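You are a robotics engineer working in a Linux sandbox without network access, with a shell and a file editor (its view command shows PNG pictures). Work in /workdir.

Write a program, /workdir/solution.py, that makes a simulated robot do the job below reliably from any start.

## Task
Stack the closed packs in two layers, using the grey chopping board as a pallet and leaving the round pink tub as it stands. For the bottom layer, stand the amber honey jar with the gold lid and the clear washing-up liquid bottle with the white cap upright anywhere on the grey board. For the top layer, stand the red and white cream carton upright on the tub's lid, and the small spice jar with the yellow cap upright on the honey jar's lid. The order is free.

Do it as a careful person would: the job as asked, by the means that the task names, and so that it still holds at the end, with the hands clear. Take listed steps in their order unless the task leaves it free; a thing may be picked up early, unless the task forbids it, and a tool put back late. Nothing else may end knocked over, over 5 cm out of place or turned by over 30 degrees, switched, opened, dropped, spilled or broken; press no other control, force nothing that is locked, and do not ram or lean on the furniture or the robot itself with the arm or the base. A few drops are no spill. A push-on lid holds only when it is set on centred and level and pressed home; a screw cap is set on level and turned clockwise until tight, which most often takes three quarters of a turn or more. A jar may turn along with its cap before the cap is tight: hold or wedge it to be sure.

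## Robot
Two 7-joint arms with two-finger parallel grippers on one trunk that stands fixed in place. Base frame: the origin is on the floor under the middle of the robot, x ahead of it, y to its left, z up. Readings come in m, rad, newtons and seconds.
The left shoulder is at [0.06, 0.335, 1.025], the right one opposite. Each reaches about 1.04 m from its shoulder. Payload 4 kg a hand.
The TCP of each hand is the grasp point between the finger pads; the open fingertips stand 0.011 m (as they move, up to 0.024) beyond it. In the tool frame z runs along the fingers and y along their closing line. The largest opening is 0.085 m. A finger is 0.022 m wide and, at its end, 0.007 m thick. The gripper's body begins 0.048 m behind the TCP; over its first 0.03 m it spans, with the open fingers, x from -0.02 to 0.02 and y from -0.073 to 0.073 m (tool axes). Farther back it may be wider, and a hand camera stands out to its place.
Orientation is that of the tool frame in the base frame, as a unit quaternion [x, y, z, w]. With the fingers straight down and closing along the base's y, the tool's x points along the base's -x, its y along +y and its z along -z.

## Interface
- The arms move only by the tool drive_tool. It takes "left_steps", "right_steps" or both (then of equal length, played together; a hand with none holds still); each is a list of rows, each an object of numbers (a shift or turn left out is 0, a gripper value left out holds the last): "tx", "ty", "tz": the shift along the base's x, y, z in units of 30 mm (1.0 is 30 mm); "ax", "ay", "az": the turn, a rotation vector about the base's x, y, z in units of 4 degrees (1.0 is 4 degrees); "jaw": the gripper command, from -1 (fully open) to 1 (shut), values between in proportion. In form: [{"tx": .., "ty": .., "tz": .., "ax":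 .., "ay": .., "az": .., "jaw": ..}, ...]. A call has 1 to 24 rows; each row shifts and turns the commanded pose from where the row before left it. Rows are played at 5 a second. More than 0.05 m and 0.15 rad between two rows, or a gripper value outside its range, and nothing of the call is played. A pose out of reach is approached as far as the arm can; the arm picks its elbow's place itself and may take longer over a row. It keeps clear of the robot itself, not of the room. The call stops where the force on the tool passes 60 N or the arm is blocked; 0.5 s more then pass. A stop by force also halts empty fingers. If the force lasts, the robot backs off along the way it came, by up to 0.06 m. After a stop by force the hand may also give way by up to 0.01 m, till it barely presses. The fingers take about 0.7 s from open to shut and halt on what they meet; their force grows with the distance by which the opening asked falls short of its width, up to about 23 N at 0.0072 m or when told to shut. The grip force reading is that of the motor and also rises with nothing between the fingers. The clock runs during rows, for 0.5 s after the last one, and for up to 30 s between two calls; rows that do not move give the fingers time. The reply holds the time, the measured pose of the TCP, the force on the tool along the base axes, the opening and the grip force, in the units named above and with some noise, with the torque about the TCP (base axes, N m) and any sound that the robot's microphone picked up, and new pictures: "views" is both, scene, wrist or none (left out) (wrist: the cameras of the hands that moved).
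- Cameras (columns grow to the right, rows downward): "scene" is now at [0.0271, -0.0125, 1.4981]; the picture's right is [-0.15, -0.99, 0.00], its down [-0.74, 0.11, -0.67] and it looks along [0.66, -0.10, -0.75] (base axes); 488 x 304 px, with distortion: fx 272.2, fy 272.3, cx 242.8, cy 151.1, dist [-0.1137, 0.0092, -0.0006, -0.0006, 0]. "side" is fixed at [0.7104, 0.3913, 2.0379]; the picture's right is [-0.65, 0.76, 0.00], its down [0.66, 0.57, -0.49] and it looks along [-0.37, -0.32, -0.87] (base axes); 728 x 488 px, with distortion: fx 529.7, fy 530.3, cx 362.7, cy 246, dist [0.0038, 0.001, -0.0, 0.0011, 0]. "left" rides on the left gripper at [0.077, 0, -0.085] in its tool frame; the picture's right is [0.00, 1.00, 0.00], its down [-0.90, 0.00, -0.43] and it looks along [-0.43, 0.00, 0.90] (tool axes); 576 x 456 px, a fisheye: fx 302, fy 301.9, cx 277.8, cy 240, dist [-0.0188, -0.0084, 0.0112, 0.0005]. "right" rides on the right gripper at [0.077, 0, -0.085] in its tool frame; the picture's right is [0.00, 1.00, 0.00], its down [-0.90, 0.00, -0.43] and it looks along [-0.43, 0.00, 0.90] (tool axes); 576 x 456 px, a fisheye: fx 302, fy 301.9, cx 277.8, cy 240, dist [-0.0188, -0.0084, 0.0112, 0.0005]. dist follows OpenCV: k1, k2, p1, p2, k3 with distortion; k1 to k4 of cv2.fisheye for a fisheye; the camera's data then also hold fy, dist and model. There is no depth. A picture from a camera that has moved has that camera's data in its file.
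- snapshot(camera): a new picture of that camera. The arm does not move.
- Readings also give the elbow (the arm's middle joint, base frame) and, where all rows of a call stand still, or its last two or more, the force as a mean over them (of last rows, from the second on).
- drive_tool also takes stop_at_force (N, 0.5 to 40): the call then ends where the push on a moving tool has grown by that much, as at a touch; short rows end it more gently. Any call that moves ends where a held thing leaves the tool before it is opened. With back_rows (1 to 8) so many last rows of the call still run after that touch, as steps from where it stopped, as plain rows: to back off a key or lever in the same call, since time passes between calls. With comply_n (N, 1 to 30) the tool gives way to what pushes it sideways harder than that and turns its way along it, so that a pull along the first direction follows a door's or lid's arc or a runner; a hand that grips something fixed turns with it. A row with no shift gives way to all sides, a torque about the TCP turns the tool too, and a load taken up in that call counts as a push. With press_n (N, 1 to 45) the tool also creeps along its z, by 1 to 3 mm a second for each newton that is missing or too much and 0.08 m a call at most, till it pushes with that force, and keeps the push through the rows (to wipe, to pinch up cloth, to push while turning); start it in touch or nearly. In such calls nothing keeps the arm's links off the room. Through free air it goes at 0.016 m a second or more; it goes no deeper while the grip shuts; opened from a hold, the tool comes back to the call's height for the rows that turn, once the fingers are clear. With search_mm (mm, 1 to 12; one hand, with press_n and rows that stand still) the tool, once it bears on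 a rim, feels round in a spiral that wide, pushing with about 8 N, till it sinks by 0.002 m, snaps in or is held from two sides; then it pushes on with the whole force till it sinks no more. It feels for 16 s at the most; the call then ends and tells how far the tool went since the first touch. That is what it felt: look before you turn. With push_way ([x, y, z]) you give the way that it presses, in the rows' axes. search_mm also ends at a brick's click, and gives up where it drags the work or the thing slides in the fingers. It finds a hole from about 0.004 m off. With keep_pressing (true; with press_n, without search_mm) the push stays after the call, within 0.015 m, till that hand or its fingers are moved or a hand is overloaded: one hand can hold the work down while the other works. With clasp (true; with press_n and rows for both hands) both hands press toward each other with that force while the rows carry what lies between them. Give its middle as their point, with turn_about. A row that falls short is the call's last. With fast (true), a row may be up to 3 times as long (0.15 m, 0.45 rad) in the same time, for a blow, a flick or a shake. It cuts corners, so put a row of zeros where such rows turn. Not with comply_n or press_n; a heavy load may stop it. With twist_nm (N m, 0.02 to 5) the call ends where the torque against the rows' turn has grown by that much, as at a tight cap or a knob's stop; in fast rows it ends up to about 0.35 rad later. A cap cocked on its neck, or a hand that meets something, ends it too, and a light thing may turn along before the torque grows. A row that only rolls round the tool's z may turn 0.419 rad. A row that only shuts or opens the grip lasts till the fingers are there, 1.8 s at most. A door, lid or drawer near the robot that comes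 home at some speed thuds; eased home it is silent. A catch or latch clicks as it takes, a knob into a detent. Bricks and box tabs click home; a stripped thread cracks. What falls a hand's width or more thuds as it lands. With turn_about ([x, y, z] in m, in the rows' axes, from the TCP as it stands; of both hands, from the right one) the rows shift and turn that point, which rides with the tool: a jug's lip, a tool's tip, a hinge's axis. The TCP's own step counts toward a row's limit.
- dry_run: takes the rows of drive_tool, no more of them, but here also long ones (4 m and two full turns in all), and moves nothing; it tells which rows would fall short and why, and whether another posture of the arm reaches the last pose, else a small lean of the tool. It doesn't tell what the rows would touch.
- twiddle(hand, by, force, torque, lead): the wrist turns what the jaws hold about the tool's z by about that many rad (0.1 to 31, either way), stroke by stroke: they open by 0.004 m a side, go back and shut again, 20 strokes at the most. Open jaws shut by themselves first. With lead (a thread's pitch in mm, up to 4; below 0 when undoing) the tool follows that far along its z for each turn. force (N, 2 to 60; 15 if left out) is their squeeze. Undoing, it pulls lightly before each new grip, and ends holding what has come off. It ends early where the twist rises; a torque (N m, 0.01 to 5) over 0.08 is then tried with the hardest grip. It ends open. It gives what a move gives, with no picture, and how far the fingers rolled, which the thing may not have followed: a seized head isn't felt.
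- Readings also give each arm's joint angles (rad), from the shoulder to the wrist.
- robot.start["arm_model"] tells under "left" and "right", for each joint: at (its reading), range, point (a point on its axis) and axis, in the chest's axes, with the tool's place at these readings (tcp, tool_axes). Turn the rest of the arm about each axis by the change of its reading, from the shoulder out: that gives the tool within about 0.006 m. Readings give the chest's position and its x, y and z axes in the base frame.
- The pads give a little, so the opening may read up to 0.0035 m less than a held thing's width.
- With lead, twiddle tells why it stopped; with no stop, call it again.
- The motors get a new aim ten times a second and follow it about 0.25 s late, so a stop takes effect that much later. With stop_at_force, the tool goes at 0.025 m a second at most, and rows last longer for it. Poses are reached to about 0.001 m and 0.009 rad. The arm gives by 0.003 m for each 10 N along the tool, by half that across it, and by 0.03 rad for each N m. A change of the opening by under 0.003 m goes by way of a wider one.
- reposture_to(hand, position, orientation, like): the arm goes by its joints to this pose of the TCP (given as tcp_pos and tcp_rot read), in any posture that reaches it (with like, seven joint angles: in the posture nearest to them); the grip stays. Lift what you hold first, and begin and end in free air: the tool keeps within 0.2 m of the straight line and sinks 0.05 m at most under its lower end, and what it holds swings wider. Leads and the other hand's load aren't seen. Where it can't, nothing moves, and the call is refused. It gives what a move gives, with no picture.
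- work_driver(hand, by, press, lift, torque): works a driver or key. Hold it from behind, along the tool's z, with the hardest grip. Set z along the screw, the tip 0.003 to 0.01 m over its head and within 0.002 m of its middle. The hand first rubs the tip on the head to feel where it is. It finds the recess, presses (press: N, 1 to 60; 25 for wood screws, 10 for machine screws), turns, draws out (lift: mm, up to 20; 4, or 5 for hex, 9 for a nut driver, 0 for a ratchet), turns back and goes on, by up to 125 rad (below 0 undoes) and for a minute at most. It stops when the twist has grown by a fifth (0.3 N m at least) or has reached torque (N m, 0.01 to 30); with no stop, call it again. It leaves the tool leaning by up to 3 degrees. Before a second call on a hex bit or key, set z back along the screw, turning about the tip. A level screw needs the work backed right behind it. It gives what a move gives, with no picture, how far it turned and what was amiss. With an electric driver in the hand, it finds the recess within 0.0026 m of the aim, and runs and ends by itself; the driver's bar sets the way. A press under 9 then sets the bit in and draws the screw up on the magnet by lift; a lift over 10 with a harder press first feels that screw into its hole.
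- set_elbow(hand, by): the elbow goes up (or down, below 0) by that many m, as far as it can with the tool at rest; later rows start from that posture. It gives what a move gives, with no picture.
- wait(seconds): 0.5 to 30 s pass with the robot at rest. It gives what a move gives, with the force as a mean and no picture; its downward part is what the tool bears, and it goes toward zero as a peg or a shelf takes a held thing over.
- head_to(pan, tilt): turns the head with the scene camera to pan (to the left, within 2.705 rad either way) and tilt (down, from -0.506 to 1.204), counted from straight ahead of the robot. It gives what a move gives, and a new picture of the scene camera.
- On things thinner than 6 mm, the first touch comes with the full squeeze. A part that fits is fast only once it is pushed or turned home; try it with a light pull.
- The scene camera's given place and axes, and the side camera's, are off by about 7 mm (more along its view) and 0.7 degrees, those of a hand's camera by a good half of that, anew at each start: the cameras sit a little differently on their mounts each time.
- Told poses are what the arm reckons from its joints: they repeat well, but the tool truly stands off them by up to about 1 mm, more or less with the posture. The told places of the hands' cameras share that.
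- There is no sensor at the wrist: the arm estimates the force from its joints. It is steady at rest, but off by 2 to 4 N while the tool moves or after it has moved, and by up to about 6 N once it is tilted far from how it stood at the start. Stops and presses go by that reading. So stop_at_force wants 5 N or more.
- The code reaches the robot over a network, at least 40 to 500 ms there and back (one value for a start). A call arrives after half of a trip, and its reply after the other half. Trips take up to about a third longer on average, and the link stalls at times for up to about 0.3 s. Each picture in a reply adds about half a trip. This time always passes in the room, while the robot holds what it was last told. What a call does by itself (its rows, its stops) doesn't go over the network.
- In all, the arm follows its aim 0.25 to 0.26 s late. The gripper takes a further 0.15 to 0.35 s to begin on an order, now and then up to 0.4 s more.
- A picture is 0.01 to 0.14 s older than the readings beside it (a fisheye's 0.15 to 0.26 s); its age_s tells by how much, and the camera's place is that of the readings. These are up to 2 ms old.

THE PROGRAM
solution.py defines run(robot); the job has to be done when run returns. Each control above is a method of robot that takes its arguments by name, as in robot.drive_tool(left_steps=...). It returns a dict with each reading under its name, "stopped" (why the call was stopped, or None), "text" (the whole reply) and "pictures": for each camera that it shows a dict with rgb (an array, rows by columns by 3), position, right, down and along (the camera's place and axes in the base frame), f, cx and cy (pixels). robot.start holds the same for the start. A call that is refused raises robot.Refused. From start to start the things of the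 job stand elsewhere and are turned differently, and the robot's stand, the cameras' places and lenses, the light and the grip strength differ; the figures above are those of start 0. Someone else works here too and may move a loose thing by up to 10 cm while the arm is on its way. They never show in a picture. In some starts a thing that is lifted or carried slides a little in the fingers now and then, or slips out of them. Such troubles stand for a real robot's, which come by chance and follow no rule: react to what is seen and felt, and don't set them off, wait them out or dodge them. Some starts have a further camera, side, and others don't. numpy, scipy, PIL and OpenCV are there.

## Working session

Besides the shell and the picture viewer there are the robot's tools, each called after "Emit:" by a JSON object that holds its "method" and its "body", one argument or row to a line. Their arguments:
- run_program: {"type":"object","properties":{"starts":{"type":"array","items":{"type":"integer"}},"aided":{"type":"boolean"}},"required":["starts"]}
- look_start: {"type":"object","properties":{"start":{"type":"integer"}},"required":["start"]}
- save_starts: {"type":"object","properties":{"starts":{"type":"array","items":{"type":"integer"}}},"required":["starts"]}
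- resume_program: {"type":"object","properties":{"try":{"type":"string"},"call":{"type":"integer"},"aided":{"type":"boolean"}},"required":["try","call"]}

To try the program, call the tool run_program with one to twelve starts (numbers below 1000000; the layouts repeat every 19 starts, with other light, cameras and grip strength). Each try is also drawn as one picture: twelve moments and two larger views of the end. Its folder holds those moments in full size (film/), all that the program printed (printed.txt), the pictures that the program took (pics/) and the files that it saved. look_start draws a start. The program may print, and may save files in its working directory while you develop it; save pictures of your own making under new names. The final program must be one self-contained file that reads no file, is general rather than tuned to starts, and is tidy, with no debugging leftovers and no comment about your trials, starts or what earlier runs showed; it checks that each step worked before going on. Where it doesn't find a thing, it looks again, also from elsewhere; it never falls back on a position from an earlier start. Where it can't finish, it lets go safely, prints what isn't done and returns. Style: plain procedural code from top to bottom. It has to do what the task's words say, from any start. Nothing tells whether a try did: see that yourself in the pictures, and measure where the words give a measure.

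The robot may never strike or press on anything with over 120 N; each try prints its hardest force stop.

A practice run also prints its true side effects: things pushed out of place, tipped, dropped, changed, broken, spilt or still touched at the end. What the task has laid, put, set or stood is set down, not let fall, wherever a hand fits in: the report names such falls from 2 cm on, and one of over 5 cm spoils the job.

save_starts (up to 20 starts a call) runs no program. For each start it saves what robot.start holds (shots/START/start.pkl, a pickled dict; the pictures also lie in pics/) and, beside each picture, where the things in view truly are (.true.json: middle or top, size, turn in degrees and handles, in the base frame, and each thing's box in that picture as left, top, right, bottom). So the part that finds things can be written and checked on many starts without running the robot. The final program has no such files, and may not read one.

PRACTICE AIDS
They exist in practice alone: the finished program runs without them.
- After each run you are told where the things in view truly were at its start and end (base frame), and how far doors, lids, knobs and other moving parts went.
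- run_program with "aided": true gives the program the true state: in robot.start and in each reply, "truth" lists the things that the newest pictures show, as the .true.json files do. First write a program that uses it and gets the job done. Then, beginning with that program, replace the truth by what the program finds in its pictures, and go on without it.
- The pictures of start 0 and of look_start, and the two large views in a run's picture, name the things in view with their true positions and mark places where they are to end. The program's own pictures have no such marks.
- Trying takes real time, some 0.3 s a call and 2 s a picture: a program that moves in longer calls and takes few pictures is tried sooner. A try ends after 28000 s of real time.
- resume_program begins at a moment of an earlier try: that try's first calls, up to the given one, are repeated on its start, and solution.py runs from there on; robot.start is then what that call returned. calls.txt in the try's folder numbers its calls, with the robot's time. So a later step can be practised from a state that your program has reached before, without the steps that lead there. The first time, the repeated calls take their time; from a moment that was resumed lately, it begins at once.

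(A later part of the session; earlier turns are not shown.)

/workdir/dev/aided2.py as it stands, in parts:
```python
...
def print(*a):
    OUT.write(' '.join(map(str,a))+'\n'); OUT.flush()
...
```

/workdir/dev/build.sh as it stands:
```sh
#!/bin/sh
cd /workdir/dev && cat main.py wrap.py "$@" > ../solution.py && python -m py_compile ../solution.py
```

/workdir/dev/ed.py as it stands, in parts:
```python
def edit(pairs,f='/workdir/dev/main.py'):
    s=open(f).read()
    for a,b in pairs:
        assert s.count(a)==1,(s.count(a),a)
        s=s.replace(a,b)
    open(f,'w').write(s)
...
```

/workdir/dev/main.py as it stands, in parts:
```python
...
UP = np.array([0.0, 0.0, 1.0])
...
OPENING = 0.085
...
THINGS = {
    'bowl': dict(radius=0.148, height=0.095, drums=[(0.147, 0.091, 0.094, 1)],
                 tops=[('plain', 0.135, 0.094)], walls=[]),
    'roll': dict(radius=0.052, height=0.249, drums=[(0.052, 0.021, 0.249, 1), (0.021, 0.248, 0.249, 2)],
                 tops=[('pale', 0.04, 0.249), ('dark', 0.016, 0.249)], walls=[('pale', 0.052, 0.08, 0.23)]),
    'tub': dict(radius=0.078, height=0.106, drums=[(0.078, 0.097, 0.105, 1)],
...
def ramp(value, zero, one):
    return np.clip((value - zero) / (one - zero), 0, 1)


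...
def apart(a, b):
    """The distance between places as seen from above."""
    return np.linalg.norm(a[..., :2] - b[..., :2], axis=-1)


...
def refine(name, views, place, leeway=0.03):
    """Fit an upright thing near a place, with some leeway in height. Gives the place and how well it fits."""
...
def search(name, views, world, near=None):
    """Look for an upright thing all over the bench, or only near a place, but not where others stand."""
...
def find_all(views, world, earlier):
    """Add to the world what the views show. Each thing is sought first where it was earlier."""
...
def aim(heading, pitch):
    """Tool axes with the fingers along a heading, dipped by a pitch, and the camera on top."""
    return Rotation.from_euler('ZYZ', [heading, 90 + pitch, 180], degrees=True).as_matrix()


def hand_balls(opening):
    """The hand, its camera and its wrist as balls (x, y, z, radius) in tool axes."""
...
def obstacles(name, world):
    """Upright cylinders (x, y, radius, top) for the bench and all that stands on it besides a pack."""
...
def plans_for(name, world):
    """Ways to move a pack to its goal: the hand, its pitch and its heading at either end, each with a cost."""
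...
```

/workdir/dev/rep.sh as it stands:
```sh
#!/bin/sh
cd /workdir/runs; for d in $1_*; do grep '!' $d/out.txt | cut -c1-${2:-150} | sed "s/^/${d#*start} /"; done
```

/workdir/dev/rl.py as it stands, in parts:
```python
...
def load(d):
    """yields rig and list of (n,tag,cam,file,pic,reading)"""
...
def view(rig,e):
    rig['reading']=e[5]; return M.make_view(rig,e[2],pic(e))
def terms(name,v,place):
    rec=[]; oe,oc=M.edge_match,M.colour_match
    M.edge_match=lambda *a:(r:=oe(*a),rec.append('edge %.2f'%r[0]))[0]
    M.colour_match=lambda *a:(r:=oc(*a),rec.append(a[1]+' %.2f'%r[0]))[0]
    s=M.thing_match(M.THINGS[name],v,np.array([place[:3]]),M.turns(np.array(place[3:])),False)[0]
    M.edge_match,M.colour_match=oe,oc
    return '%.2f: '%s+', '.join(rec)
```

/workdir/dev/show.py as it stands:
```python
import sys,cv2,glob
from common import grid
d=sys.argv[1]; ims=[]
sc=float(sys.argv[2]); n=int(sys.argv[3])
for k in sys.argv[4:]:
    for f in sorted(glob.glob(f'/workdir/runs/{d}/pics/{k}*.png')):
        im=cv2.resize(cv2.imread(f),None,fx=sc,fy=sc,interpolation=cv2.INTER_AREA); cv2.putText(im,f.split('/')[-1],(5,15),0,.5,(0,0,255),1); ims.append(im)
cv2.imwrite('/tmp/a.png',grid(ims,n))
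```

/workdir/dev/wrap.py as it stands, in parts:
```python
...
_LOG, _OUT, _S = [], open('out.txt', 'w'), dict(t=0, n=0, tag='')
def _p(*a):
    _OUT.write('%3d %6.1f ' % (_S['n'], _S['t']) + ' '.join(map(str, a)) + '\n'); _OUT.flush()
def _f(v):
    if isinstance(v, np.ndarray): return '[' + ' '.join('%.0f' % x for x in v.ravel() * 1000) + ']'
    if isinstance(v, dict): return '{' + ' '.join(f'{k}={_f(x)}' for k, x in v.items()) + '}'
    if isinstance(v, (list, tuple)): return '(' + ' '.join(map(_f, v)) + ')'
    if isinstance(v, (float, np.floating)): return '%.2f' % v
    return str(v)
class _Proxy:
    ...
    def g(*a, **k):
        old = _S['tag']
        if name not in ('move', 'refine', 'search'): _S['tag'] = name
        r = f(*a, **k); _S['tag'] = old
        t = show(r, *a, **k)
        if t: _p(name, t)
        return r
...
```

```bash
cd /workdir/dev && export OMP_NUM_THREADS=1 OPENBLAS_NUM_THREADS=1; cat ed.py; cp main.py main_009.py; python - <<'E'
from ed import edit
edit([("ramp(hue, 60, 45) * ramp(sat, 0.12, 0.22)","ramp(hue, 75, 60) * ramp(sat, 0.07, 0.15)"),
("foot=first_foot + [-ahead, 0, up] @ aim(0, pitch))","foot=first_foot + up * UP @ aim(0, pitch))")])
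E
cat > t21.py <<'E'
# full search on saved surveys: true fits and best false fits; optional gain to imitate other exposures
import rl,numpy as np,main as M,cv2,glob,re,sys
gain=float(sys.argv[1]); which=[int(x) for x in sys.argv[2].split(',')]
op=rl.pic
rl.pic=lambda e: (p:=op(e),dict(p,rgb=np.clip(p['rgb']*gain,0,255).astype(np.uint8)))[1]
for pre in sys.argv[3:]:
 for d in sorted(glob.glob(f'../runs/{pre}*')):
  rig,P=rl.load(d.split('/')[-1])
  S=re.findall(r'(\d+) +[\d.]+ survey (.*)',open(d+'/out.txt').read())
  for k in which:
    n1=int(S[k][0]); n0=int(S[k-1][0]) if k else 0
    W={n:np.array(v.split(),float)/1000 for n,v in re.findall(r'(\w+)=\[([-\d ]+)\]',S[k][1])}
    V=[rl.view(rig,e) for e in [e for e in P if e[1]=='survey' and n0<e[0]<=n1][:3]]
    rec={}; os_=M.search
    def s(n,*a,**kw):
        r=os_(n,*a,**kw); rec[n]=r; return r
    M.search=s; w={'clutter':[]}; M.find_all(V,w,{}); M.search=os_
    o=[]
    for n in ('tub','carton','bottle','honey','spice'):
        if n not in W: continue
        w2=dict(w,clutter=w['clutter']+[(n,W[n])]); p,f=M.search(n,V,w2)
        o.append('%s %.2f%s/%.2f%s'%(n[:3],rec[n][1],'' if M.apart(rec[n][0],W[n])<.01 else ' WRONG',f,' FP%s'%(p[:2].round(2)) if f>.25 else ''))
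    print(d[-11:],k,*o,flush=True)
E
(python t21.py 1 0,3 008 009_start3 > /tmp/o1 &  python t21.py 1 0,3 009_start4 006_start2[2-5] > /tmp/o2; wait); cat /tmp/o1 /tmp/o2
```

```text
def edit(pairs,f='/workdir/dev/main.py'):
    s=open(f).read()
    for a,b in pairs:
        assert s.count(a)==1,(s.count(a),a)
        s=s.replace(a,b)
    open(f,'w').write(s)
def func(name,new,f='/workdir/dev/main.py'):
    s=open(f).read(); a=s.index('\ndef '+name+'(')+1; b=s.find('\n\n\n',a)
    open(f,'w').write(s[:a]+new.strip('\n')+(s[b:] if b>0 else '\n'))
008_start27 0 tub 0.67/0.09 car 0.52/0.00 bot 0.60/0.17 hon 0.43/0.04 spi 0.61/0.15
008_start27 3 tub 0.50/0.17 car 0.42/0.18 bot 0.58/0.15 hon 0.53/0.05 spi 0.60/0.00
008_start29 0 tub 0.61/0.13 car 0.49/0.00 bot 0.69/0.17 hon 0.44/0.05 spi 0.57/0.15
008_start29 3 tub 0.52/0.19 car 0.44/0.15 bot 0.53/0.28 FP[0.47 0.33] hon 0.57/0.05 spi 0.60/0.00
008_start30 0 tub 0.74/0.09 car 0.52/0.01 bot 0.66/0.23 hon 0.48/0.10 spi 0.63/0.12
008_start30 3 tub 0.60/0.19 car 0.43/0.00 bot 0.53/0.19 hon 0.61/0.10 spi 0.62/0.00
008_start32 0 tub 0.72/0.07 car 0.49/0.03 bot 0.59/0.17 hon 0.46/0.10 spi 0.55/0.11
008_start32 3 tub 0.58/0.13 car 0.44/0.19 bot 0.54/0.11 hon 0.58/0.09 spi 0.55/0.14
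008_start33 0 tub 0.70/0.11 car 0.44/0.01 bot 0.63/0.17 hon 0.52/0.00 spi 0.57/0.00
008_start33 3 tub 0.56/0.18 car 0.43/0.19 bot 0.52/0.02 hon 0.58/0.00 spi 0.64/0.00
008_start34 0 tub 0.67/0.16 car 0.51/0.00 bot 0.56/0.30 FP[ 0.63 -0.06] hon 0.43/0.09 spi 0.50/0.12
008_start34 3 tub 0.49/0.15 car 0.40/0.14 bot 0.54/0.16 hon 0.60/0.12 spi 0.52/0.00
009_start35 0 tub 0.70/0.10 car 0.54/0.00 bot 0.61/0.14 hon 0.55/0.11 spi 0.47/0.00
009_start35 3 tub 0.62/0.14 car 0.40/0.14 bot 0.51/0.25 FP[ 0.68 -0.04] hon 0.57/0.08 spi 0.50/0.00
009_start36 0 tub 0.62/0.15 car 0.47/0.01 bot 0.54/0.27 FP[ 0.65 -0.05] hon 0.46/0.06 spi 0.60/0.16
009_start36 3 tub 0.50/0.15 car 0.42/0.13 bot 0.47 WRONG/0.11 hon 0.52/0.09 spi 0.58/0.00
009_start37 0 tub 0.68/0.19 car 0.50/0.00 bot 0.60/0.16 hon 0.39/0.10 spi 0.62/0.15
009_start37 3 tub 0.58/0.16 car 0.44/0.17 bot 0.55/0.23 hon 0.56/0.15 spi 0.60/0.00
009_start38 0 tub 0.66/0.19 car 0.50/0.02 bot 0.59/0.21 hon 0.40/0.10 spi 0.53/0.15
009_start38 3 tub 0.51/0.23 car 0.45/0.18 bot 0.48/0.18 hon 0.56/0.10 spi 0.51/0.10
009_start39 0 tub 0.66/0.12 car 0.45/0.00 bot 0.51/0.12 hon 0.51/0.09 spi 0.61/0.00
009_start39 3 tub 0.52/0.09 car 0.38/0.18 bot 0.58/0.16 hon 0.59/0.10 spi 0.63/0.00
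009_start40 0 tub 0.71/0.11 car 0.52/0.03 bot 0.55/0.15 hon 0.50/0.08 spi 0.52/0.12
009_start40 3 tub 0.55/0.15 car 0.39/0.16 bot 0.51/0.14 hon 0.55/0.05 spi 0.56/0.00
009_start41 0 tub 0.75/0.10 car 0.56/0.00 bot 0.62/0.15 hon 0.51/0.00 spi 0.56/0.09
009_start41 3 tub 0.61/0.14 car 0.42/0.14 bot 0.56/0.15 hon 0.58/0.00 spi 0.57/0.00
009_start42 0 tub 0.68/0.09 car 0.57/0.00 bot 0.67/0.22 hon 0.49/0.10 spi 0.61/0.15
009_start42 3 tub 0.49/0.20 car 0.47/0.00 bot 0.58/0.17 hon 0.58/0.09 spi 0.62/0.00
009_start43 0 tub 0.73/0.12 car 0.45/0.02 bot 0.54/0.17 hon 0.52/0.06 spi 0.58/0.00
009_start43 3 tub 0.56/0.16 car 0.44/0.19 bot 0.55/0.23 hon 0.62/0.08 spi 0.58/0.00
009_start44 0 tub 0.71/0.13 car 0.51/0.00 bot 0.61/0.16 hon 0.49/0.08 spi 0.56/0.00
009_start44 3 tub 0.48/0.08 car 0.38/0.15 bot 0.57/0.18 hon 0.53/0.11 spi 0.56/0.00
009_start45 0 tub 0.69/0.09 car 0.50/0.00 bot 0.51/0.19 hon 0.43/0.07 spi 0.53/0.00
009_start45 3 tub 0.58/0.15 car 0.43/0.15 bot 0.58/0.20 hon 0.58/0.09 spi 0.63/0.00
009_start46 0 tub 0.62/0.09 car 0.50/0.00 bot 0.61/0.15 hon 0.45/0.08 spi 0.55/0.13
009_start46 3 tub 0.49/0.15 car 0.46/0.17 bot 0.54/0.15 hon 0.53/0.08 spi 0.52/0.00
006_start22 0 tub 0.69/0.10 car 0.57/0.00 bot 0.63/0.12 hon 0.49/0.00 spi 0.61/0.12
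006_start22 3 tub 0.54/0.15 car 0.43/0.14 bot 0.52/0.12 hon 0.58/0.00 spi 0.60/0.00
006_start23 0 tub 0.58/0.08 car 0.53/0.03 bot 0.51/0.23 hon 0.44/0.10 spi 0.47/0.12
006_start23 3 tub 0.47/0.19 car 0.36/0.11 bot 0.55/0.18 hon 0.48/0.10 spi 0.48/0.00
006_start24 0 tub 0.64/0.10 car 0.43/0.00 bot 0.46/0.17 hon 0.54/0.00 spi 0.54/0.16
006_start24 3 tub 0.48/0.08 car 0.44/0.18 bot 0.56/0.24 hon 0.58/0.06 spi 0.58/0.08
006_start25 0 tub 0.67/0.08 car 0.46/0.00 bot 0.57/0.18 hon 0.47/0.10 spi 0.53/0.00
006_start25 3 tub 0.46/0.09 car 0.40/0.00 bot 0.55/0.16 hon 0.55/0.09 spi 0.52/0.00
```

```bash
cd /workdir/dev && export OMP_NUM_THREADS=1 OPENBLAS_NUM_THREADS=1; (python t21.py 1.15 0 009 008_start3[024] > /tmp/o1 &  python t21.py 0.55 0 009_start4 008_start33 > /tmp/o2; wait); cat /tmp/o1; echo; cat /tmp/o2
```

```text
009_start35 0 tub 0.65/0.15 car 0.24/0.02 bot 0.53/0.17 hon 0.49/0.09 spi 0.39/0.00
009_start36 0 tub 0.63/0.14 car 0.47/0.01 bot 0.53/0.18 hon 0.45/0.00 spi 0.59/0.16
009_start37 0 tub 0.66/0.14 car 0.33/0.02 bot 0.47/0.16 hon 0.29/0.14 spi 0.44/0.15
009_start38 0 tub 0.68/0.18 car 0.50/0.05 bot 0.56/0.19 hon 0.39/0.10 spi 0.49/0.16
009_start39 0 tub 0.62/0.12 car 0.43/0.02 bot 0.46/0.13 hon 0.43/0.00 spi 0.54/0.00
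009_start40 0 tub 0.72/0.10 car 0.50/0.04 bot 0.51/0.16 hon 0.46/0.19 spi 0.39/0.10
009_start41 0 tub 0.76/0.10 car 0.55/0.03 bot 0.62/0.14 hon 0.51/0.03 spi 0.52/0.04
009_start42 0 tub 0.70/0.08 car 0.55/0.05 bot 0.65/0.23 hon 0.48/0.12 spi 0.59/0.13
009_start43 0 tub 0.78/0.11 car 0.42/0.03 bot 0.45/0.14 hon 0.47/0.07 spi 0.37/0.00
009_start44 0 tub 0.72/0.15 car 0.48/0.03 bot 0.59/0.18 hon 0.47/0.11 spi 0.51/0.00
009_start45 0 tub 0.69/0.07 car 0.50/0.00 bot 0.51/0.20 hon 0.43/0.00 spi 0.52/0.15
009_start46 0 tub 0.63/0.09 car 0.50/0.05 bot 0.61/0.16 hon 0.45/0.07 spi 0.54/0.00
008_start30 0 tub 0.75/0.09 car 0.48/0.05 bot 0.60/0.22 hon 0.44/0.14 spi 0.54/0.23
008_start32 0 tub 0.75/0.12 car 0.48/0.02 bot 0.56/0.11 hon 0.43/0.13 spi 0.45/0.17
008_start34 0 tub 0.68/0.17 car 0.45/0.04 bot 0.53/0.30 FP[ 0.63 -0.06] hon 0.41/0.14 spi 0.37/0.13

009_start40 0 tub 0.68/0.09 car 0.50/0.02 bot 0.53/0.16 hon 0.46/0.05 spi 0.50/0.10
009_start41 0 tub 0.58/0.08 car 0.55/0.00 bot 0.43/0.14 hon 0.49/0.00 spi 0.53/0.09
009_start42 0 tub 0.65/0.10 car 0.56/0.00 bot 0.65/0.21 hon 0.48/0.10 spi 0.58/0.15
009_start43 0 tub 0.70/0.12 car 0.45/0.02 bot 0.50/0.17 hon 0.42/0.00 spi 0.54/0.10
009_start44 0 tub 0.70/0.11 car 0.49/0.00 bot 0.58/0.14 hon 0.50/0.09 spi 0.56/0.00
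009_start45 0 tub 0.64/0.08 car 0.49/0.00 bot 0.48/0.17 hon 0.41/0.07 spi 0.50/0.00
009_start46 0 tub 0.59/0.08 car 0.49/0.00 bot 0.58/0.14 hon 0.45/0.09 spi 0.53/0.14
008_start33 0 tub 0.52/0.13 car 0.41/0.01 bot 0.47/0.23 hon 0.52/0.00 spi 0.54/0.00
```

```bash
cd /workdir/dev && cat > stress.py <<'E'


# ---- development: stale beliefs, as if things had been moved after they were seen
_R = np.random.default_rng(int(_tm.time() * 1000) % 2 ** 31)
_FAKE = {}
_np0, _fa0 = next_plan, find_again
def _gap(plan, fake, real, back):
    n = plan['name']; tool = aim(plan['first'], plan['pitch']); b = hand_balls(OPENING); g = []
    for s in np.linspace(back, 0.1, 6):
        c = fake[:3] + THINGS[n]['grip'] * UP + (b[:, :3] - s * UP) @ tool.T
        g.append((np.hypot(np.maximum(apart(c, real) - THINGS[n]['radius'], 0), np.maximum(c[:, 2] - real[2] - THINGS[n]['height'], 0)) - b[:, 3]).min())
    return min(g)
def next_plan(world, tries):
    plan = _np0(world, tries)
    if not plan or any(t[0] == plan['name'] for t in tries): return plan
    n = plan['name']; real = world[n]; k = int(_R.choice([0, 0, 1, 1, 2, 3, 4]))
    for i in range(400):
        if i % 80 == 79: k = max(0, k - 1)
        a, r = _R.uniform(0, 6.28), _R.uniform(0.03, 0.1)
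        fake = real + [r * np.cos(a), r * np.sin(a), 0, _R.uniform(-.5, .5)]
        if (apart(fake, obstacles(n, world)[1:]) < obstacles(n, world)[1:, 2] + THINGS[n]['radius'] + .01).any(): continue
        p = min(plans_for(n, dict(world, **{n: fake})), key=lambda p: p['cost'])
        if p['cost'] > 12 or k and _gap(p, fake, real, [.1, .1, .045, 0, 0][k]) < 0.005: continue
        world[n] = fake; _FAKE[n] = [fake, k]; _p('!FAKE', n, k, _f(fake - real))
        if n == 'spice':
            fake = world['honey'] + [_R.uniform(-.03, .02), _R.uniform(-.08, -.03), 0, 0]
            _FAKE['honey'] = [fake, int(_R.integers(2, 10))]; _p('!FAKE honey', _FAKE['honey'][1], _f(fake - world['honey']))
        return p
    return plan
def find_again(name, view, world, leeway):
    f = _FAKE.get(name)
    if f and f[1] > 0 and _S['tag'] == ('keep_track' if 'spice' in _FAKE and name == 'honey' else 'approach') and (_S['tag'] == 'approach' or _S.get('carry')):
        f[1] -= 1
        return f[0].copy(), 0.7
    return _fa0(name, view, world, leeway)
_c0 = carry
def carry(rig, world, hold, *a):
    _S['carry'] = hold['held']
    if hold['held'] and hold['name'] == 'spice' and _FAKE['honey'][1] > 0: world['honey'] = _FAKE['honey'][0].copy()
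    r = _c0(rig, world, hold, *a); _S['carry'] = False
    return r
E
./build.sh stress.py
```

```text
(no output)
```

Emit:
{"method": "run_program", "body": {
  "starts": [35,36,37,38,39,41,42,44]
}}

```text
start 35: the program ran to its end; ended at 383 s after 230 calls; force stops 0; side effects: none; picture: runs/010_start35/film.png
truly, at the start (base frame, m): bottle of washing-up liquid middle [0.839, 0.026, 1.006], turned 75.0 degrees; grey chopping board top [0.67, 0.065, 0.908], turned -90.0 degrees; jar of honey middle [0.59, -0.347, 0.964], turned -42.0 degrees; single cream carton middle [0.586, -0.191, 0.974], turned -54.0 degrees; lid middle [0.67, 0.12, 1.009], turned -90.0 degrees; spice jar middle [0.579, 0.336, 0.95], turned -95.0 degrees; lid middle [0.586, -0.191, 1.039], turned -54.0 degrees; lid middle [0.59, -0.347, 1.017], turned -42.0 degrees; lid middle [0.579, 0.336, 0.994], turned -95.0 degrees; tub of beetroot dip middle [0.67, 0.12, 0.959], turned -90.0 degrees; second board on the long bench middle [0.637, -0.25, 0.904], turned -90.0 degrees
truly, at the end (base frame, m): bottle of washing-up liquid middle [0.72, -0.004, 1.014], turned 74.0 degrees; grey chopping board top [0.67, 0.065, 0.908], turned -90.0 degrees; jar of honey middle [0.617, -0.025, 0.964], turned -13.0 degrees; single cream carton middle [0.672, 0.118, 1.08], turned -20.0 degrees; lid middle [0.67, 0.12, 1.009], turned -90.0 degrees; spice jar middle [0.618, -0.025, 1.074], turned -118.0 degrees; lid middle [0.672, 0.118, 1.145], turned -20.0 degrees; lid middle [0.618, -0.025, 1.119], turned -118.0 degrees
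All four packs stand in place.

start 36: the program ran to its end; ended at 612 s after 304 calls; force stops 0; side effects: none; picture: runs/010_start36/film.png
truly, at the start (base frame, m): bottle of washing-up liquid middle [0.78, 0.074, 1.006], turned -28.0 degrees; grey chopping board top [0.62, 0.065, 0.908], turned -90.0 degrees; jar of honey middle [0.567, -0.368, 0.964], turned -161.0 degrees; single cream carton middle [0.553, -0.145, 0.974], turned 126.0 degrees; lid middle [0.62, 0.12, 1.009], turned -90.0 degrees; spice jar middle [0.497, 0.309, 0.95], turned -82.0 degrees; lid middle [0.553, -0.145, 1.039], turned 126.0 degrees; lid middle [0.497, 0.309, 0.994], turned -82.0 degrees; lid middle [0.567, -0.368, 1.017], turned -161.0 degrees; tub of beetroot dip middle [0.62, 0.12, 0.959], turned -90.0 degrees; grey chopping board middle [0.62, 0.065, 0.904], turned -90.0 degrees; second board on the long bench middle [0.587, -0.25, 0.904], turned -90.0 degrees; lid middle [0.78, 0.074, 1.107], turned -28.0 degrees
truly, at the end (base frame, m): bottle of washing-up liquid middle [0.67, -0.005, 1.014], turned -33.0 degrees; jar of honey middle [0.567, -0.024, 0.964], turned -126.0 degrees; single cream carton middle [0.62, 0.119, 1.08], turned 160.0 degrees; lid middle [0.62, 0.12, 1.009], turned -90.0 degrees; spice jar middle [0.566, -0.026, 1.074], turned -100.0 degrees; lid middle [0.62, 0.119, 1.145], turned 160.0 degrees; lid middle [0.566, -0.026, 1.119], turned -100.0 degrees
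All four packs stand in place.

start 37: the program ran to its end; ended at 498 s after 305 calls; force stops 0; side effects: none; picture: runs/010_start37/film.png
truly, at the start (base frame, m): bottle of washing-up liquid middle [0.834, 0.004, 1.006], turned 144.0 degrees; grey chopping board top [0.67, 0.015, 0.908], turned -90.0 degrees; jar of honey middle [0.595, -0.42, 0.964], turned -22.0 degrees; single cream carton middle [0.587, -0.209, 0.974], turned 55.0 degrees; lid middle [0.67, 0.07, 1.009], turned -90.0 degrees; spice jar middle [0.576, 0.259, 0.95], turned 112.0 degrees; lid middle [0.587, -0.209, 1.039], turned 55.0 degrees; lid middle [0.576, 0.259, 0.994], turned 112.0 degrees; lid middle [0.595, -0.42, 1.017], turned -22.0 degrees; tub of beetroot dip middle [0.67, 0.07, 0.959], turned -90.0 degrees; grey chopping board middle [0.67, 0.015, 0.904], turned -90.0 degrees
truly, at the end (base frame, m): bottle of washing-up liquid middle [0.719, -0.053, 1.014], turned 113.0 degrees; jar of honey middle [0.614, -0.074, 0.964], turned 12.0 degrees; single cream carton middle [0.673, 0.07, 1.08], turned 67.0 degrees; lid middle [0.67, 0.07, 1.009], turned -90.0 degrees; spice jar middle [0.616, -0.075, 1.074], turned 78.0 degrees; lid middle [0.616, -0.075, 1.119], turned 78.0 degrees; lid middle [0.673, 0.07, 1.145], turned 67.0 degrees
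All four packs stand in place.

start 38: the program ran to its end; ended at 455 s after 279 calls; force stops 0; side effects: none; picture: runs/010_start38/film.png
truly, at the start (base frame, m): bottle of washing-up liquid middle [0.754, 0.097, 1.006], turned -83.0 degrees; grey chopping board top [0.57, 0.065, 0.908], turned -90.0 degrees; jar of honey middle [0.49, -0.374, 0.964], turned -129.0 degrees; single cream carton middle [0.489, -0.137, 0.974], turned 5.0 degrees; lid middle [0.57, 0.12, 1.009], turned -90.0 degrees; spice jar middle [0.516, 0.247, 0.95], turned 179.0 degrees; lid middle [0.489, -0.137, 1.039], turned 5.0 degrees; lid middle [0.516, 0.247, 0.994], turned 179.0 degrees; lid middle [0.49, -0.374, 1.017], turned -129.0 degrees; tub of beetroot dip middle [0.57, 0.12, 0.959], turned -90.0 degrees; second board on the long bench middle [0.537, -0.25, 0.904], turned -90.0 degrees; grey chopping board middle [0.57, 0.065, 0.904], turned -90.0 degrees; far kitchen roll middle [0.699, 0.276, 1.035], turned 60.0 degrees; lid middle [0.754, 0.097, 1.107], turned -83.0 degrees
truly, at the end (base frame, m): bottle of washing-up liquid middle [0.62, -0.001, 1.014], turned -90.0 degrees; jar of honey middle [0.515, -0.021, 0.964], turned -84.0 degrees; single cream carton middle [0.571, 0.121, 1.08], turned 42.0 degrees; lid middle [0.57, 0.12, 1.009], turned -90.0 degrees; spice jar middle [0.514, -0.02, 1.074], turned 178.0 degrees; lid middle [0.571, 0.121, 1.145], turned 42.0 degrees; lid middle [0.514, -0.02, 1.119], turned 178.0 degrees; far kitchen roll middle [0.699, 0.276, 1.035], turned 60.0 degrees; lid middle [0.62, -0.001, 1.115], turned -90.0 degrees; lid middle [0.515, -0.021, 1.017], turned -84.0 degrees
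All four packs stand in place.

start 39: the program ran to its end; ended at 359 s after 209 calls; force stops 0; side effects: none; picture: runs/010_start39/film.png
truly, at the start (base frame, m): bottle of washing-up liquid middle [0.904, 0.075, 1.006], turned 73.0 degrees; grey chopping board top [0.67, 0.115, 0.908], turned -90.0 degrees; jar of honey middle [0.665, -0.32, 0.964], turned 4.0 degrees; single cream carton middle [0.59, -0.128, 0.974], turned 102.0 degrees; lid middle [0.67, 0.17, 1.009], turned -90.0 degrees; spice jar middle [0.565, 0.301, 0.95], turned 39.0 degrees; lid middle [0.59, -0.128, 1.039], turned 102.0 degrees; lid middle [0.565, 0.301, 0.994], turned 39.0 degrees; lid middle [0.665, -0.32, 1.017], turned 4.0 degrees; tub of beetroot dip middle [0.67, 0.17, 0.959], turned -90.0 degrees; second board on the long bench middle [0.637, -0.2, 0.904], turned -90.0 degrees; grey chopping board middle [0.67, 0.115, 0.904], turned -90.0 degrees
truly, at the end (base frame, m): bottle of washing-up liquid middle [0.716, 0.048, 1.014], turned 67.0 degrees; grey chopping board top [0.67, 0.115, 0.908], turned -90.0 degrees; jar of honey middle [0.612, 0.026, 0.964], turned 41.0 degrees; single cream carton middle [0.671, 0.171, 1.08], turned 125.0 degrees; lid middle [0.67, 0.17, 1.009], turned -90.0 degrees; spice jar middle [0.613, 0.021, 1.074], turned 14.0 degrees; lid middle [0.671, 0.171, 1.145], turned 125.0 degrees; lid middle [0.613, 0.021, 1.119], turned 14.0 degrees
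All four packs stand in place.

start 41: the program ran to its end; ended at 556 s after 232 calls; force stops 0; side effects: spice jar tipped; spice jar was dropped, not set down; picture: runs/010_start41/film.png
truly, at the start (base frame, m): bottle of washing-up liquid middle [0.82, 0.049, 1.006], turned -25.0 degrees; jar of honey middle [0.599, -0.319, 0.964], turned -115.0 degrees; single cream carton middle [0.58, -0.225, 0.974], turned -88.0 degrees; lid middle [0.67, 0.12, 1.009], turned -90.0 degrees; spice jar middle [0.618, 0.262, 0.95], turned 142.0 degrees; lid middle [0.58, -0.225, 1.039], turned -88.0 degrees; lid middle [0.599, -0.319, 1.017], turned -115.0 degrees; lid middle [0.618, 0.262, 0.994], turned 142.0 degrees; tub of beetroot dip middle [0.67, 0.12, 0.959], turned -90.0 degrees; grey chopping board middle [0.67, 0.065, 0.904], turned -90.0 degrees; second board on the long bench middle [0.637, -0.25, 0.904], turned -90.0 degrees
truly, at the end (base frame, m): bottle of washing-up liquid middle [0.717, -0.003, 1.014], turned -37.0 degrees; grey chopping board top [0.67, 0.065, 0.908], turned -90.0 degrees; jar of honey middle [0.613, -0.021, 0.964], turned -87.0 degrees; single cream carton middle [0.678, 0.117, 1.08], turned -19.0 degrees; lid middle [0.67, 0.12, 1.009], turned -90.0 degrees; spice jar middle [0.564, -0.147, 0.93], turned 168.0 degrees; lid middle [0.678, 0.117, 1.145], turned -19.0 degrees
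Not done: the spice on the honey.

start 42: the program ran to its end; ended at 440 s after 230 calls; force stops 0; side effects: none; picture: runs/010_start42/film.png
truly, at the start (base frame, m): bottle of washing-up liquid middle [0.726, 0.084, 1.006], turned 138.0 degrees; grey chopping board top [0.57, 0.065, 0.908], turned -90.0 degrees; jar of honey middle [0.508, -0.341, 0.964], turned 102.0 degrees; single cream carton middle [0.484, -0.192, 0.974], turned 146.0 degrees; lid middle [0.57, 0.12, 1.009], turned -90.0 degrees; spice jar middle [0.51, 0.316, 0.95], turned -2.0 degrees; lid middle [0.484, -0.192, 1.039], turned 146.0 degrees; lid middle [0.508, -0.341, 1.017], turned 102.0 degrees; lid middle [0.51, 0.316, 0.994], turned -2.0 degrees; second board on the long bench middle [0.537, -0.25, 0.904], turned -90.0 degrees; far board on the long bench middle [0.55, 0.53, 0.904], turned -90.0 degrees; grey chopping board middle [0.57, 0.065, 0.904], turned -90.0 degrees; tub of beetroot dip middle [0.57, 0.12, 0.959], turned -90.0 degrees
truly, at the end (base frame, m): bottle of washing-up liquid middle [0.619, -0.002, 1.014], turned 138.0 degrees; jar of honey middle [0.517, -0.02, 0.964], turned 137.0 degrees; single cream carton middle [0.571, 0.12, 1.08], turned 156.0 degrees; lid middle [0.57, 0.12, 1.009], turned -90.0 degrees; spice jar middle [0.516, -0.018, 1.074], turned -24.0 degrees; lid middle [0.571, 0.12, 1.145], turned 156.0 degrees; lid middle [0.516, -0.018, 1.119], turned -24.0 degrees; far kitchen roll middle [0.699, 0.276, 1.035], turned 60.0 degrees; lid middle [0.619, -0.002, 1.115], turned 138.0 degrees; lid middle [0.517, -0.02, 1.017], turned 137.0 degrees
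All four packs stand in place.

start 44: the program ran to its end; ended at 540 s after 293 calls; force stops 0; side effects: none; picture: runs/010_start44/film.png
truly, at the start (base frame, m): bottle of washing-up liquid middle [0.784, 0.073, 1.006], turned 164.0 degrees; grey chopping board top [0.62, 0.115, 0.908], turned -90.0 degrees; jar of honey middle [0.541, -0.277, 0.964], turned 64.0 degrees; single cream carton middle [0.561, -0.085, 0.974], turned 106.0 degrees; lid middle [0.62, 0.17, 1.009], turned -90.0 degrees; spice jar middle [0.501, 0.386, 0.95], turned 5.0 degrees; lid middle [0.561, -0.085, 1.039], turned 106.0 degrees; lid middle [0.541, -0.277, 1.017], turned 64.0 degrees; lid middle [0.501, 0.386, 0.994], turned 5.0 degrees; tub of beetroot dip middle [0.62, 0.17, 0.959], turned -90.0 degrees; second board on the long bench middle [0.587, -0.2, 0.904], turned -90.0 degrees; grey chopping board middle [0.62, 0.115, 0.904], turned -90.0 degrees
truly, at the end (base frame, m): bottle of washing-up liquid middle [0.669, 0.047, 1.014], turned 154.0 degrees; grey chopping board top [0.62, 0.115, 0.908], turned -90.0 degrees; jar of honey middle [0.566, 0.027, 0.964], turned 92.0 degrees; single cream carton middle [0.621, 0.17, 1.08], turned 127.0 degrees; lid middle [0.62, 0.17, 1.009], turned -90.0 degrees; spice jar middle [0.566, 0.026, 1.074], turned -63.0 degrees; lid middle [0.621, 0.17, 1.145], turned 127.0 degrees; lid middle [0.566, 0.026, 1.119], turned -63.0 degrees; lid middle [0.669, 0.047, 1.115], turned 154.0 degrees
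All four packs stand in place.
```

```bash
cd /workdir && dev/rep.sh 010 70 | grep -v "REFUSED reposture" | cut -c1-75 | awk '{ $2="";$3=""; print}' | paste -sd'|' | fold -w 4000 | head -c 7000; echo; echo; grep -n "FAKE spice" runs/010_start41/out.txt; sed -n '/FAKE spice/,$p' runs/010_start41/out.txt | grep -v find_held | grep -v "find_all" | cut -c1-250
```

```text
35   !FAKE bottle 1 [33 -3 0 -463]|35   approach !FAIL|35   !FAKE carton 3 [-86 2 0 137]|35   approach !FAIL|35   !FAKE honey 2 [59 5 0 -233]|35   approach !FAIL|35   !FAKE spice 4 [-54 -36 0 -384]|35   !FAKE honey 3 [11 -42 0 0]|35   grasp !FAIL{name=spice hand=left held=False seen=True firm=|35   carry !FAIL|35   keep_track !MOVED {clutter=0 tub=[671 119 908 0] carton=[67|36   !FAKE bottle 2 [-27 -43 0 274]|36   approach !FAIL|36   !FAKE carton 4 [-88 42 0 305]|36   grasp !FAIL{name=carton hand=left held=False seen=True firm|36   carry !FAIL|36   !FAKE honey 0 [33 33 0 -159]|36   approach !FAIL|36   !FAKE spice 0 [-94 -33 0 154]|36   !FAKE honey 7 [4 -61 0 0]|36   approach !FAIL|36   set_down !FAIL|36   set_down !FAIL|36   keep_track !MOVED {clutter=0 tub=[622 114 908 0] carton=[61|37   !FAKE bottle 2 [-41 -7 0 -416]|37   approach !FAIL|37   !FAKE carton 3 [-56 29 0 86]|37   approach !FAIL|37   !FAKE honey 4 [-83 25 0 -86]|37   grasp !FAIL{name=honey hand=right held=False seen=True firm|37   carry !FAIL|37   !FAKE spice 1 [8 -60 0 48]|37   !FAKE honey 8 [-5 -77 0 0]|37   approach !FAIL|37   set_down !FAIL|37   set_down !FAIL|37   keep_track !MOVED {clutter=0 tub=[671 69 908 0] carton=[673|38   !FAKE bottle 1 [-20 53 0 -70]|38   approach !FAIL|38   !FAKE carton 4 [-64 54 0 -152]|38   grasp !FAIL{name=carton hand=right held=False seen=True fir|38   carry !FAIL|38   !FAKE honey 1 [28 23 0 243]|38   approach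 !FAIL|38   !FAKE spice 1 [-70 -48 0 256]|38   !FAKE honey 8 [-5 -47 0 0]|38   approach !FAIL|38   set_down !FAIL|38   set_down !FAIL|38   keep_track !MOVED {clutter=0 tub=[569 121 908 0] carton=[57|39   !FAKE bottle 3 [-81 -3 0 -1]|39   approach !FAIL|39   !FAKE carton 0 [-25 -36 0 345]|39   approach !FAIL|39   !FAKE honey 2 [-87 3 0 -38]|39   approach !FAIL|39   !FAKE spice 0 [-50 -11 0 -237]|39   !FAKE honey 5 [8 -44 0 0]|39   approach !FAIL|39   keep_track !MOVED {clutter=0 tub=[670 171 908 0] carton=[67|41   !FAKE bottle 3 [-39 24 0 -332]|41   approach !FAIL|41   check_hold bottle [821 48 899 -364] rel [3 0 -163] pitch 27|41   regrip !REGRIP bottle [820 47 900 -361] True|41   !FAKE carton 0 [33 82 0 318]|41   approach !FAIL|41   check_hold carton [669 119 1027 -337] rel [-9 0 -104] pitch|41   check_hold carton [670 120 1014 -333] rel [-9 0 -104] pitch|41   !FAKE honey 1 [1 100 0 -447]|41   approach !FAIL|41   approach !FAIL|41   !FAKE spice 1 [13 46 0 -325]|41   !FAKE honey 6 [-17 -32 0 0]|41   approach !FAIL|41   !TEXT drive_tool heard: thud|41   find_all !MISSING ['spice']|41   find_all !MISSING ['spice']|41   find_all !MISSING ['spice']|42   !FAKE bottle 2 [-35 -12 0 232]|42   approach !FAIL|42   !FAKE carton 4 [-66 73 0 320]|42   grasp !FAIL{name=carton hand=left held=False seen=True firm|42   carry !FAIL|42   check_hold carton [503 -105 908 -542] rel [17 0 -117] pitch|42   regrip !REGRIP carton [510 -111 907 -542] True|42   move !SHORT [-0 -0 4][0.37, 0.377, -0.599, 1.908, 1.48, 0.4|42   check_hold carton [519 -63 909 -516] rel [2 0 -119] pitch 4|42   regrip !REGRIP carton [520 -67 908 -522] True|42   !FAKE honey 0 [25 -74 0 -60]|42   approach !FAIL|42   !FAKE spice 0 [-25 71 0 -330]|42   !FAKE honey 4 [-6 -75 0 0]|42   approach !FAIL|42   keep_track !MOVED {clutter=0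 tub=[572 115 908 0] carton=[57|44   !FAKE bottle 2 [-3 81 0 422]|44   approach !FAIL|44   approach !FAIL|44   !FAKE carton 1 [-75 4 0 86]|44   approach !FAIL|44   !FAKE honey 0 [-46 -78 0 40]|44   approach !FAIL|44   !FAKE spice 0 [-33 1 0 -73]|44   !FAKE honey 3 [18 -75 0 0]|44   approach !FAIL|44   set_down !FAIL|44   set_down !FAIL|44   keep_track !MOVED {clutter=0 tub=[621 169 908 0] carton=[62


167:170  384.6 !FAKE spice 1 [13 46 0 -325]
170  384.6 !FAKE spice 1 [13 46 0 -325]
170  384.6 !FAKE honey 6 [-17 -32 0 0]
176  400.2 refine   approach spice ([617 262 901 -325] 0.64)
176  400.2 approach !FAIL
176  400.2 next_plan {name=spice hand=left pitch=50 first=-12.44 last=-32.83 cost=0.49}
181  409.8 refine   approach spice ([616 262 901 -325] 0.79)
183  413.3 refine   approach spice ([616 262 901 -325] 0.70)
185  418.4 refine   approach spice ([617 262 899 -325] 0.69)
187  423.2 refine   approach spice ([618 262 899 -325] 0.72)
187  423.2 approach True
189  427.7 refine   grasp spice ([618 262 900 -325] 0.70)
189  427.7 grasp {name=spice hand=left held=True seen=True firm=True heading=-12.06 pitch=49.78 top=[27 -0 -31] foot=[-39 0 48] first=(49.78 [27 -0 -31] [-39 0 48])}0.0428
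191  430.5 check_hold spice [618 262 923 -217] rel [0 -0 -62] pitch 50.4  w 0.0425 F [-2.2, -0.4, -1.4]
193  434.4 check_hold spice [593 220 925 -259] rel [0 -0 -62] pitch 50.5  w 0.0425 F [-2.4, -1.2, -1.5]
195  437.7 check_hold spice [584 198 924 -290] rel [0 -0 -62] pitch 50.5  w 0.0425 F [-2.1, -1.3, 0.0]
197  441.8 check_hold spice [584 199 1030 -279] rel [0 -0 -62] pitch 50.5  w 0.0425 F [-1.2, -0.6, -1.9]
199  445.5 check_hold spice [585 156 1030 -334] rel [0 -0 -62] pitch 50.5  w 0.0425 F [-1.8, -0.9, -1.6]
201  449.1 check_hold spice [588 112 1030 -385] rel [0 -0 -62] pitch 50.5  w 0.0425 F [-2.0, -0.9, -1.5]
203  452.7 check_hold spice [589 67 1029 -436] rel [0 -0 -62] pitch 50.4  w 0.0425 F [-3.8, -1.3, -1.5]
205  456.5 check_hold spice [591 24 1030 -492] rel [0 -0 -62] pitch 50.4  w 0.0425 F [-3.0, -1.3, -1.7]
207  460.4 check_hold spice [593 -8 1039 -521] rel [0 -0 -62] pitch 50.5  w 0.0425 F [-2.0, 0.0, -1.2]
209  464.1 check_hold spice [595 -53 1040 -578] rel [-0 -0 -62] pitch 51.0  w 0.0422 F [-0.6, -1.1, -1.5]
209  464.1 carry [595 -53 1024]
211  471.2    stop lower stopped in row 14 (left hand): the force on the tool changed by as much as was asked; the commanded 
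212  471.2 check_hold spice [595 -53 1024 -574] rel [-0 -0 -62] pitch 51.0  w 0.0422 F [-2.0, -0.1, 0.0]
212  471.2 set_down True
214  477.4 !TEXT drive_tool  heard: thud
219  484.8 find_board ([667 65 908 -3] 0.51)
231  555.9 survey {clutter=((bowl [809 -180 901 0]) (bowl [1003 -397 904 0]) (roll [798 275 899 0]) (roll [874 590 898 0]) (bowl [1087 275 901 0])) tub=[670 119 908 0] carton=[677 117 1014 -314] bottle=[716 -3 908 -481] honey=[612 -21 908 517] board=
231  555.9 next_plan None
```

```bash
cd /workdir && f(){ sed -n "/$2/,/$3/p" runs/010_start$1/out.txt | grep -v find_held | grep -v "find_all" | cut -c1-170 | head -${4:-40}; echo; }; f 41 "grasp {name=carton" "set_down" ; f 42 "held=True seen=True firm=True heading=-[0-9.]* pitch=4" "set_down" 22; f 41 "FAKE honey 1" "approach True"; f 44 "FAKE bottle" "approach True"
```

```text
 86  219.9 grasp {name=carton hand=left held=True seen=True firm=True heading=-86.87 pitch=34.77 top=[30 -0 -22] foot=[-81 -0 56] first=(34.77 [30 -0 -22] [-81 -0 56])}0.
 88  222.7 check_hold carton [580 -225 924 -1512] rel [-1 0 -98] pitch 34.8  w 0.0551 F [-1.0, 0.3, -2.8]
 90  226.3 check_hold carton [588 -176 925 -1352] rel [-1 0 -98] pitch 34.8  w 0.0551 F [-0.5, 0.0, -2.8]
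 92  229.9 check_hold carton [594 -127 920 -1192] rel [-5 0 -102] pitch 37.2  w 0.0551 F [-2.3, -0.2, -3.0]
 94  233.8 check_hold carton [601 -79 925 -1029] rel [-6 0 -102] pitch 37.7  w 0.0551 F [-1.8, -0.8, -3.2]
 96  237.5 check_hold carton [612 -31 924 -875] rel [-6 0 -102] pitch 37.9  w 0.0551 F [-2.4, -1.1, -3.0]
 98  241.6 check_hold carton [621 -7 937 -782] rel [-6 0 -102] pitch 37.9  w 0.0551 F [-2.4, -0.8, -2.5]
100  245.8 check_hold carton [620 -6 1029 -787] rel [-6 0 -102] pitch 38.0  w 0.0551 F [-2.4, -1.6, -3.0]
102  249.6 check_hold carton [639 37 1031 -624] rel [-6 0 -102] pitch 37.9  w 0.0551 F [-2.4, -1.4, -4.5]
104  253.4 check_hold carton [652 73 1030 -501] rel [-6 0 -102] pitch 37.9  w 0.0551 F [-2.8, -0.1, -3.5]
106  257.3 check_hold carton [669 119 1027 -337] rel [-9 0 -104] pitch 39.5 !LOOSE w 0.0551 F [-3.6, -1.4, -4.5]
106  257.3 carry [669 119 1014]
108  264.6    stop lower stopped in row 14 (left hand): the force on the tool changed by as much as was asked; the commanded 
109  264.6 check_hold carton [670 120 1014 -333] rel [-9 0 -104] pitch 39.3 !LOOSE w 0.0551 F [-2.4, -0.4, -1.2]
109  264.6 set_down True

 89  208.9 grasp {name=carton hand=left held=True seen=True firm=True heading=-34.18 pitch=41.56 top=[27 0 -25] foot=[-75 -0 66] first=(41.56 [27 0 -25] [-75 -0 66])}0.05
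 91  211.1 check_hold carton [484 -192 923 -597] rel [-1 0 -100] pitch 41.6  w 0.0552 F [-1.1, 0.8, -3.3]
 93  214.0 check_hold carton [492 -148 924 -571] rel [-1 0 -100] pitch 41.6  w 0.0552 F [1.1, -1.3, -7.0]
 95  217.1 check_hold carton [503 -105 908 -542] rel [17 0 -117] pitch 32.7 !LOOSE w 0.0552 F [-0.2, -2.1, 1.3]
 96  220.1    stop lower stopped in row 6 (left hand): the force on the tool changed by as much as was asked; the commanded p
 98  221.9 refine   regrip carton ([510 -111 908 -613] 0.66)
101  226.8 refine   grasp carton ([510 -111 908 -526] 0.66)
101  226.8 grasp {name=carton hand=left held=True seen=True firm=True heading=-31.08 pitch=41.59 top=[27 -0 -23] foot=[-75 -0 67] first=(41.59 [27 -0 -23] [-75 -0 67])}0.
101  226.8 regrip !REGRIP carton [510 -111 907 -542] True
103  229.0 check_hold carton [510 -110 923 -541] rel [0 0 -100] pitch 41.6  w 0.0552 F [-2.3, -0.2, -3.9]
104  232.6 move !SHORT [-0 -0 4][0.37, 0.377, -0.599, 1.908, 1.48, 0.454, -1.587]
105  232.6 check_hold carton [519 -63 909 -516] rel [2 0 -119] pitch 40.8 !LOOSE w 0.0561 F [-1.0, -1.9, 1.7]
106  235.7    stop lower stopped in row 5 (left hand): the force on the tool changed by as much as was asked; the commanded p
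108  237.6 refine   regrip carton ([521 -68 906 -529] 0.68)
111  242.6 refine   grasp carton ([520 -67 907 -602] 0.60)
111  242.6 grasp {name=carton hand=left held=True seen=True firm=True heading=-29.89 pitch=41.67 top=[28 0 -26] foot=[-73 -1 65] first=(41.67 [28 0 -26] [-73 -1 65])}0.05
111  242.6 regrip !REGRIP carton [520 -67 908 -522] True
113  244.7 check_hold carton [520 -67 924 -521] rel [-1 1 -98] pitch 41.7  w 0.0552 F [-1.3, -0.2, -5.3]
115  248.7 check_hold carton [526 -20 927 -494] rel [-1 1 -98] pitch 41.6  w 0.0552 F [-2.0, -1.4, -4.7]
117  251.3 check_hold carton [526 -8 937 -475] rel [-1 1 -98] pitch 41.6  w 0.0552 F [-1.0, -0.1, -3.7]
119  254.7 check_hold carton [526 -6 1029 -478] rel [-1 1 -98] pitch 41.6  w 0.0552 F [-0.9, 0.6, -4.5]
121  258.2 check_hold carton [540 39 1030 -456] rel [-1 1 -98] pitch 41.7  w 0.0552 F [-1.3, 0.2, -3.8]

116  281.7 !FAKE honey 1 [1 100 0 -447]
122  297.0 refine   approach honey ([607 -229 905 -447] 0.00)
122  297.0 refine   approach honey ([605 -330 900 0] 0.40)
122  297.0 refine   approach honey ([605 -330 900 0] 0.40)
122  297.0 approach !FAIL
122  297.0 next_plan {name=honey hand=right pitch=42 first=0.56 last=29.54 cost=0.40}
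127  305.8 refine   approach honey ([602 -319 900 0] 0.63)
129  309.3 refine   approach honey ([600 -319 907 0] 0.62)
129  309.3 approach !FAIL
129  309.3 next_plan {name=honey hand=right pitch=50 first=1.72 last=29.54 cost=0.26}
134  318.3 refine   approach honey ([599 -319 907 0] 0.72)
136  321.3 refine   approach honey ([598 -319 909 0] 0.73)
138  325.7 refine   approach honey ([598 -319 909 0] 0.98)
140  329.8 refine   approach honey ([599 -319 908 0] 0.94)
140  329.8 approach True

 18   42.6 !FAKE bottle 2 [-3 81 0 422]
 26   63.8 refine   approach bottle ([842 113 900 422] 0.02)
 26   63.8 refine   approach bottle ([795 62 896 0] 0.41)
 26   63.8 refine   approach bottle ([795 62 896 0] 0.43)
 27   66.5 approach !FAIL
 27   66.5 next_plan {name=bottle hand=left pitch=22 first=-20.40 last=-25.25 cost=0.65}
 32   74.8 refine   approach bottle ([786 72 896 0] 0.69)
 32   74.8 approach !FAIL
 32   74.8 next_plan {name=bottle hand=left pitch=22 first=-14.94 last=-25.25 cost=0.40}
 37   82.0 refine   approach bottle ([787 71 897 0] 0.60)
 39   84.9 refine   approach bottle ([783 73 901 0] 0.50)
 41   89.2 refine   approach bottle ([783 73 901 0] 0.62)
 43   93.1 refine   approach bottle ([784 73 901 0] 0.68)
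 43   93.1 approach True
```

```bash
cd /workdir/dev && export OMP_NUM_THREADS=1 OPENBLAS_NUM_THREADS=1; python - <<'E'
import rl,numpy as np,main as M,cv2,os
fs=[]
for run,lo,hi,pl in (('010_start41',199,212,[.613,-.021,.908,0]),('009_start45',155,170,[.566,-.021,.908,0])):
  rig,P=rl.load(run)
  for e in P:
    if lo<=e[0]<=hi:
        v=rl.view(rig,e); q,fit=M.refine('honey',[v],np.array(pl),0.001)
        print(e[0],e[3][-14:],q.round(3),rl.terms('honey',v,q))
        if run[2]=='0': fs.append(e[3].split('/')[-1][:3])
os.system('python show.py 010_start41 .7 3 '+' '.join(fs[1:]))
E
```

```text
199 s/233_left.png [ 0.613 -0.021  0.908  0.   ] 0.47: edge 0.44, yellow 1.00, amber 0.78
201 s/235_left.png [ 0.613 -0.022  0.908  0.   ] 0.50: edge 0.40, yellow 1.00, amber 0.96
203 s/237_left.png [ 0.614 -0.026  0.908  0.   ] 0.47: edge 0.37, yellow 0.98, amber 1.00
205 s/240_left.png [ 0.612 -0.021  0.908  0.   ] 0.44: edge 0.37, yellow 0.92, amber 0.02
207 s/242_left.png [ 0.613 -0.021  0.908  0.   ] 0.39: edge 0.28, yellow 1.00, amber 0.02
209 s/244_left.png [ 0.594 -0.014  0.908  0.   ] 0.23: edge 0.12, yellow 1.00, amber 0.01
212 s/247_left.png [ 0.605 -0.026  0.908  0.   ] 0.24: edge 0.13, yellow 1.00, amber 0.01
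156 s/183_left.png [ 0.566 -0.021  0.908  0.   ] 0.54: edge 0.48, yellow 1.00, amber 0.88
158 s/185_left.png [ 0.566 -0.021  0.908  0.   ] 0.56: edge 0.45, yellow 1.00, amber 1.00
160 s/188_left.png [ 0.568 -0.026  0.908  0.   ] 0.50: edge 0.39, yellow 1.00, amber 1.00
162 s/190_left.png [ 0.567 -0.02   0.908  0.   ] 0.42: edge 0.32, yellow 1.00, amber 0.00
164 s/192_left.png [ 0.583 -0.018  0.908  0.   ] 0.24: edge 0.13, yellow 1.00, amber 0.00
166 s/194_left.png [ 0.563 -0.033  0.908  0.   ] 0.14: edge 0.03, yellow 1.00, amber 0.00
169 s/198_left.png [ 0.575 -0.041  0.908  0.   ] 0.23: edge 0.12, yellow 1.00, amber 0.00
```

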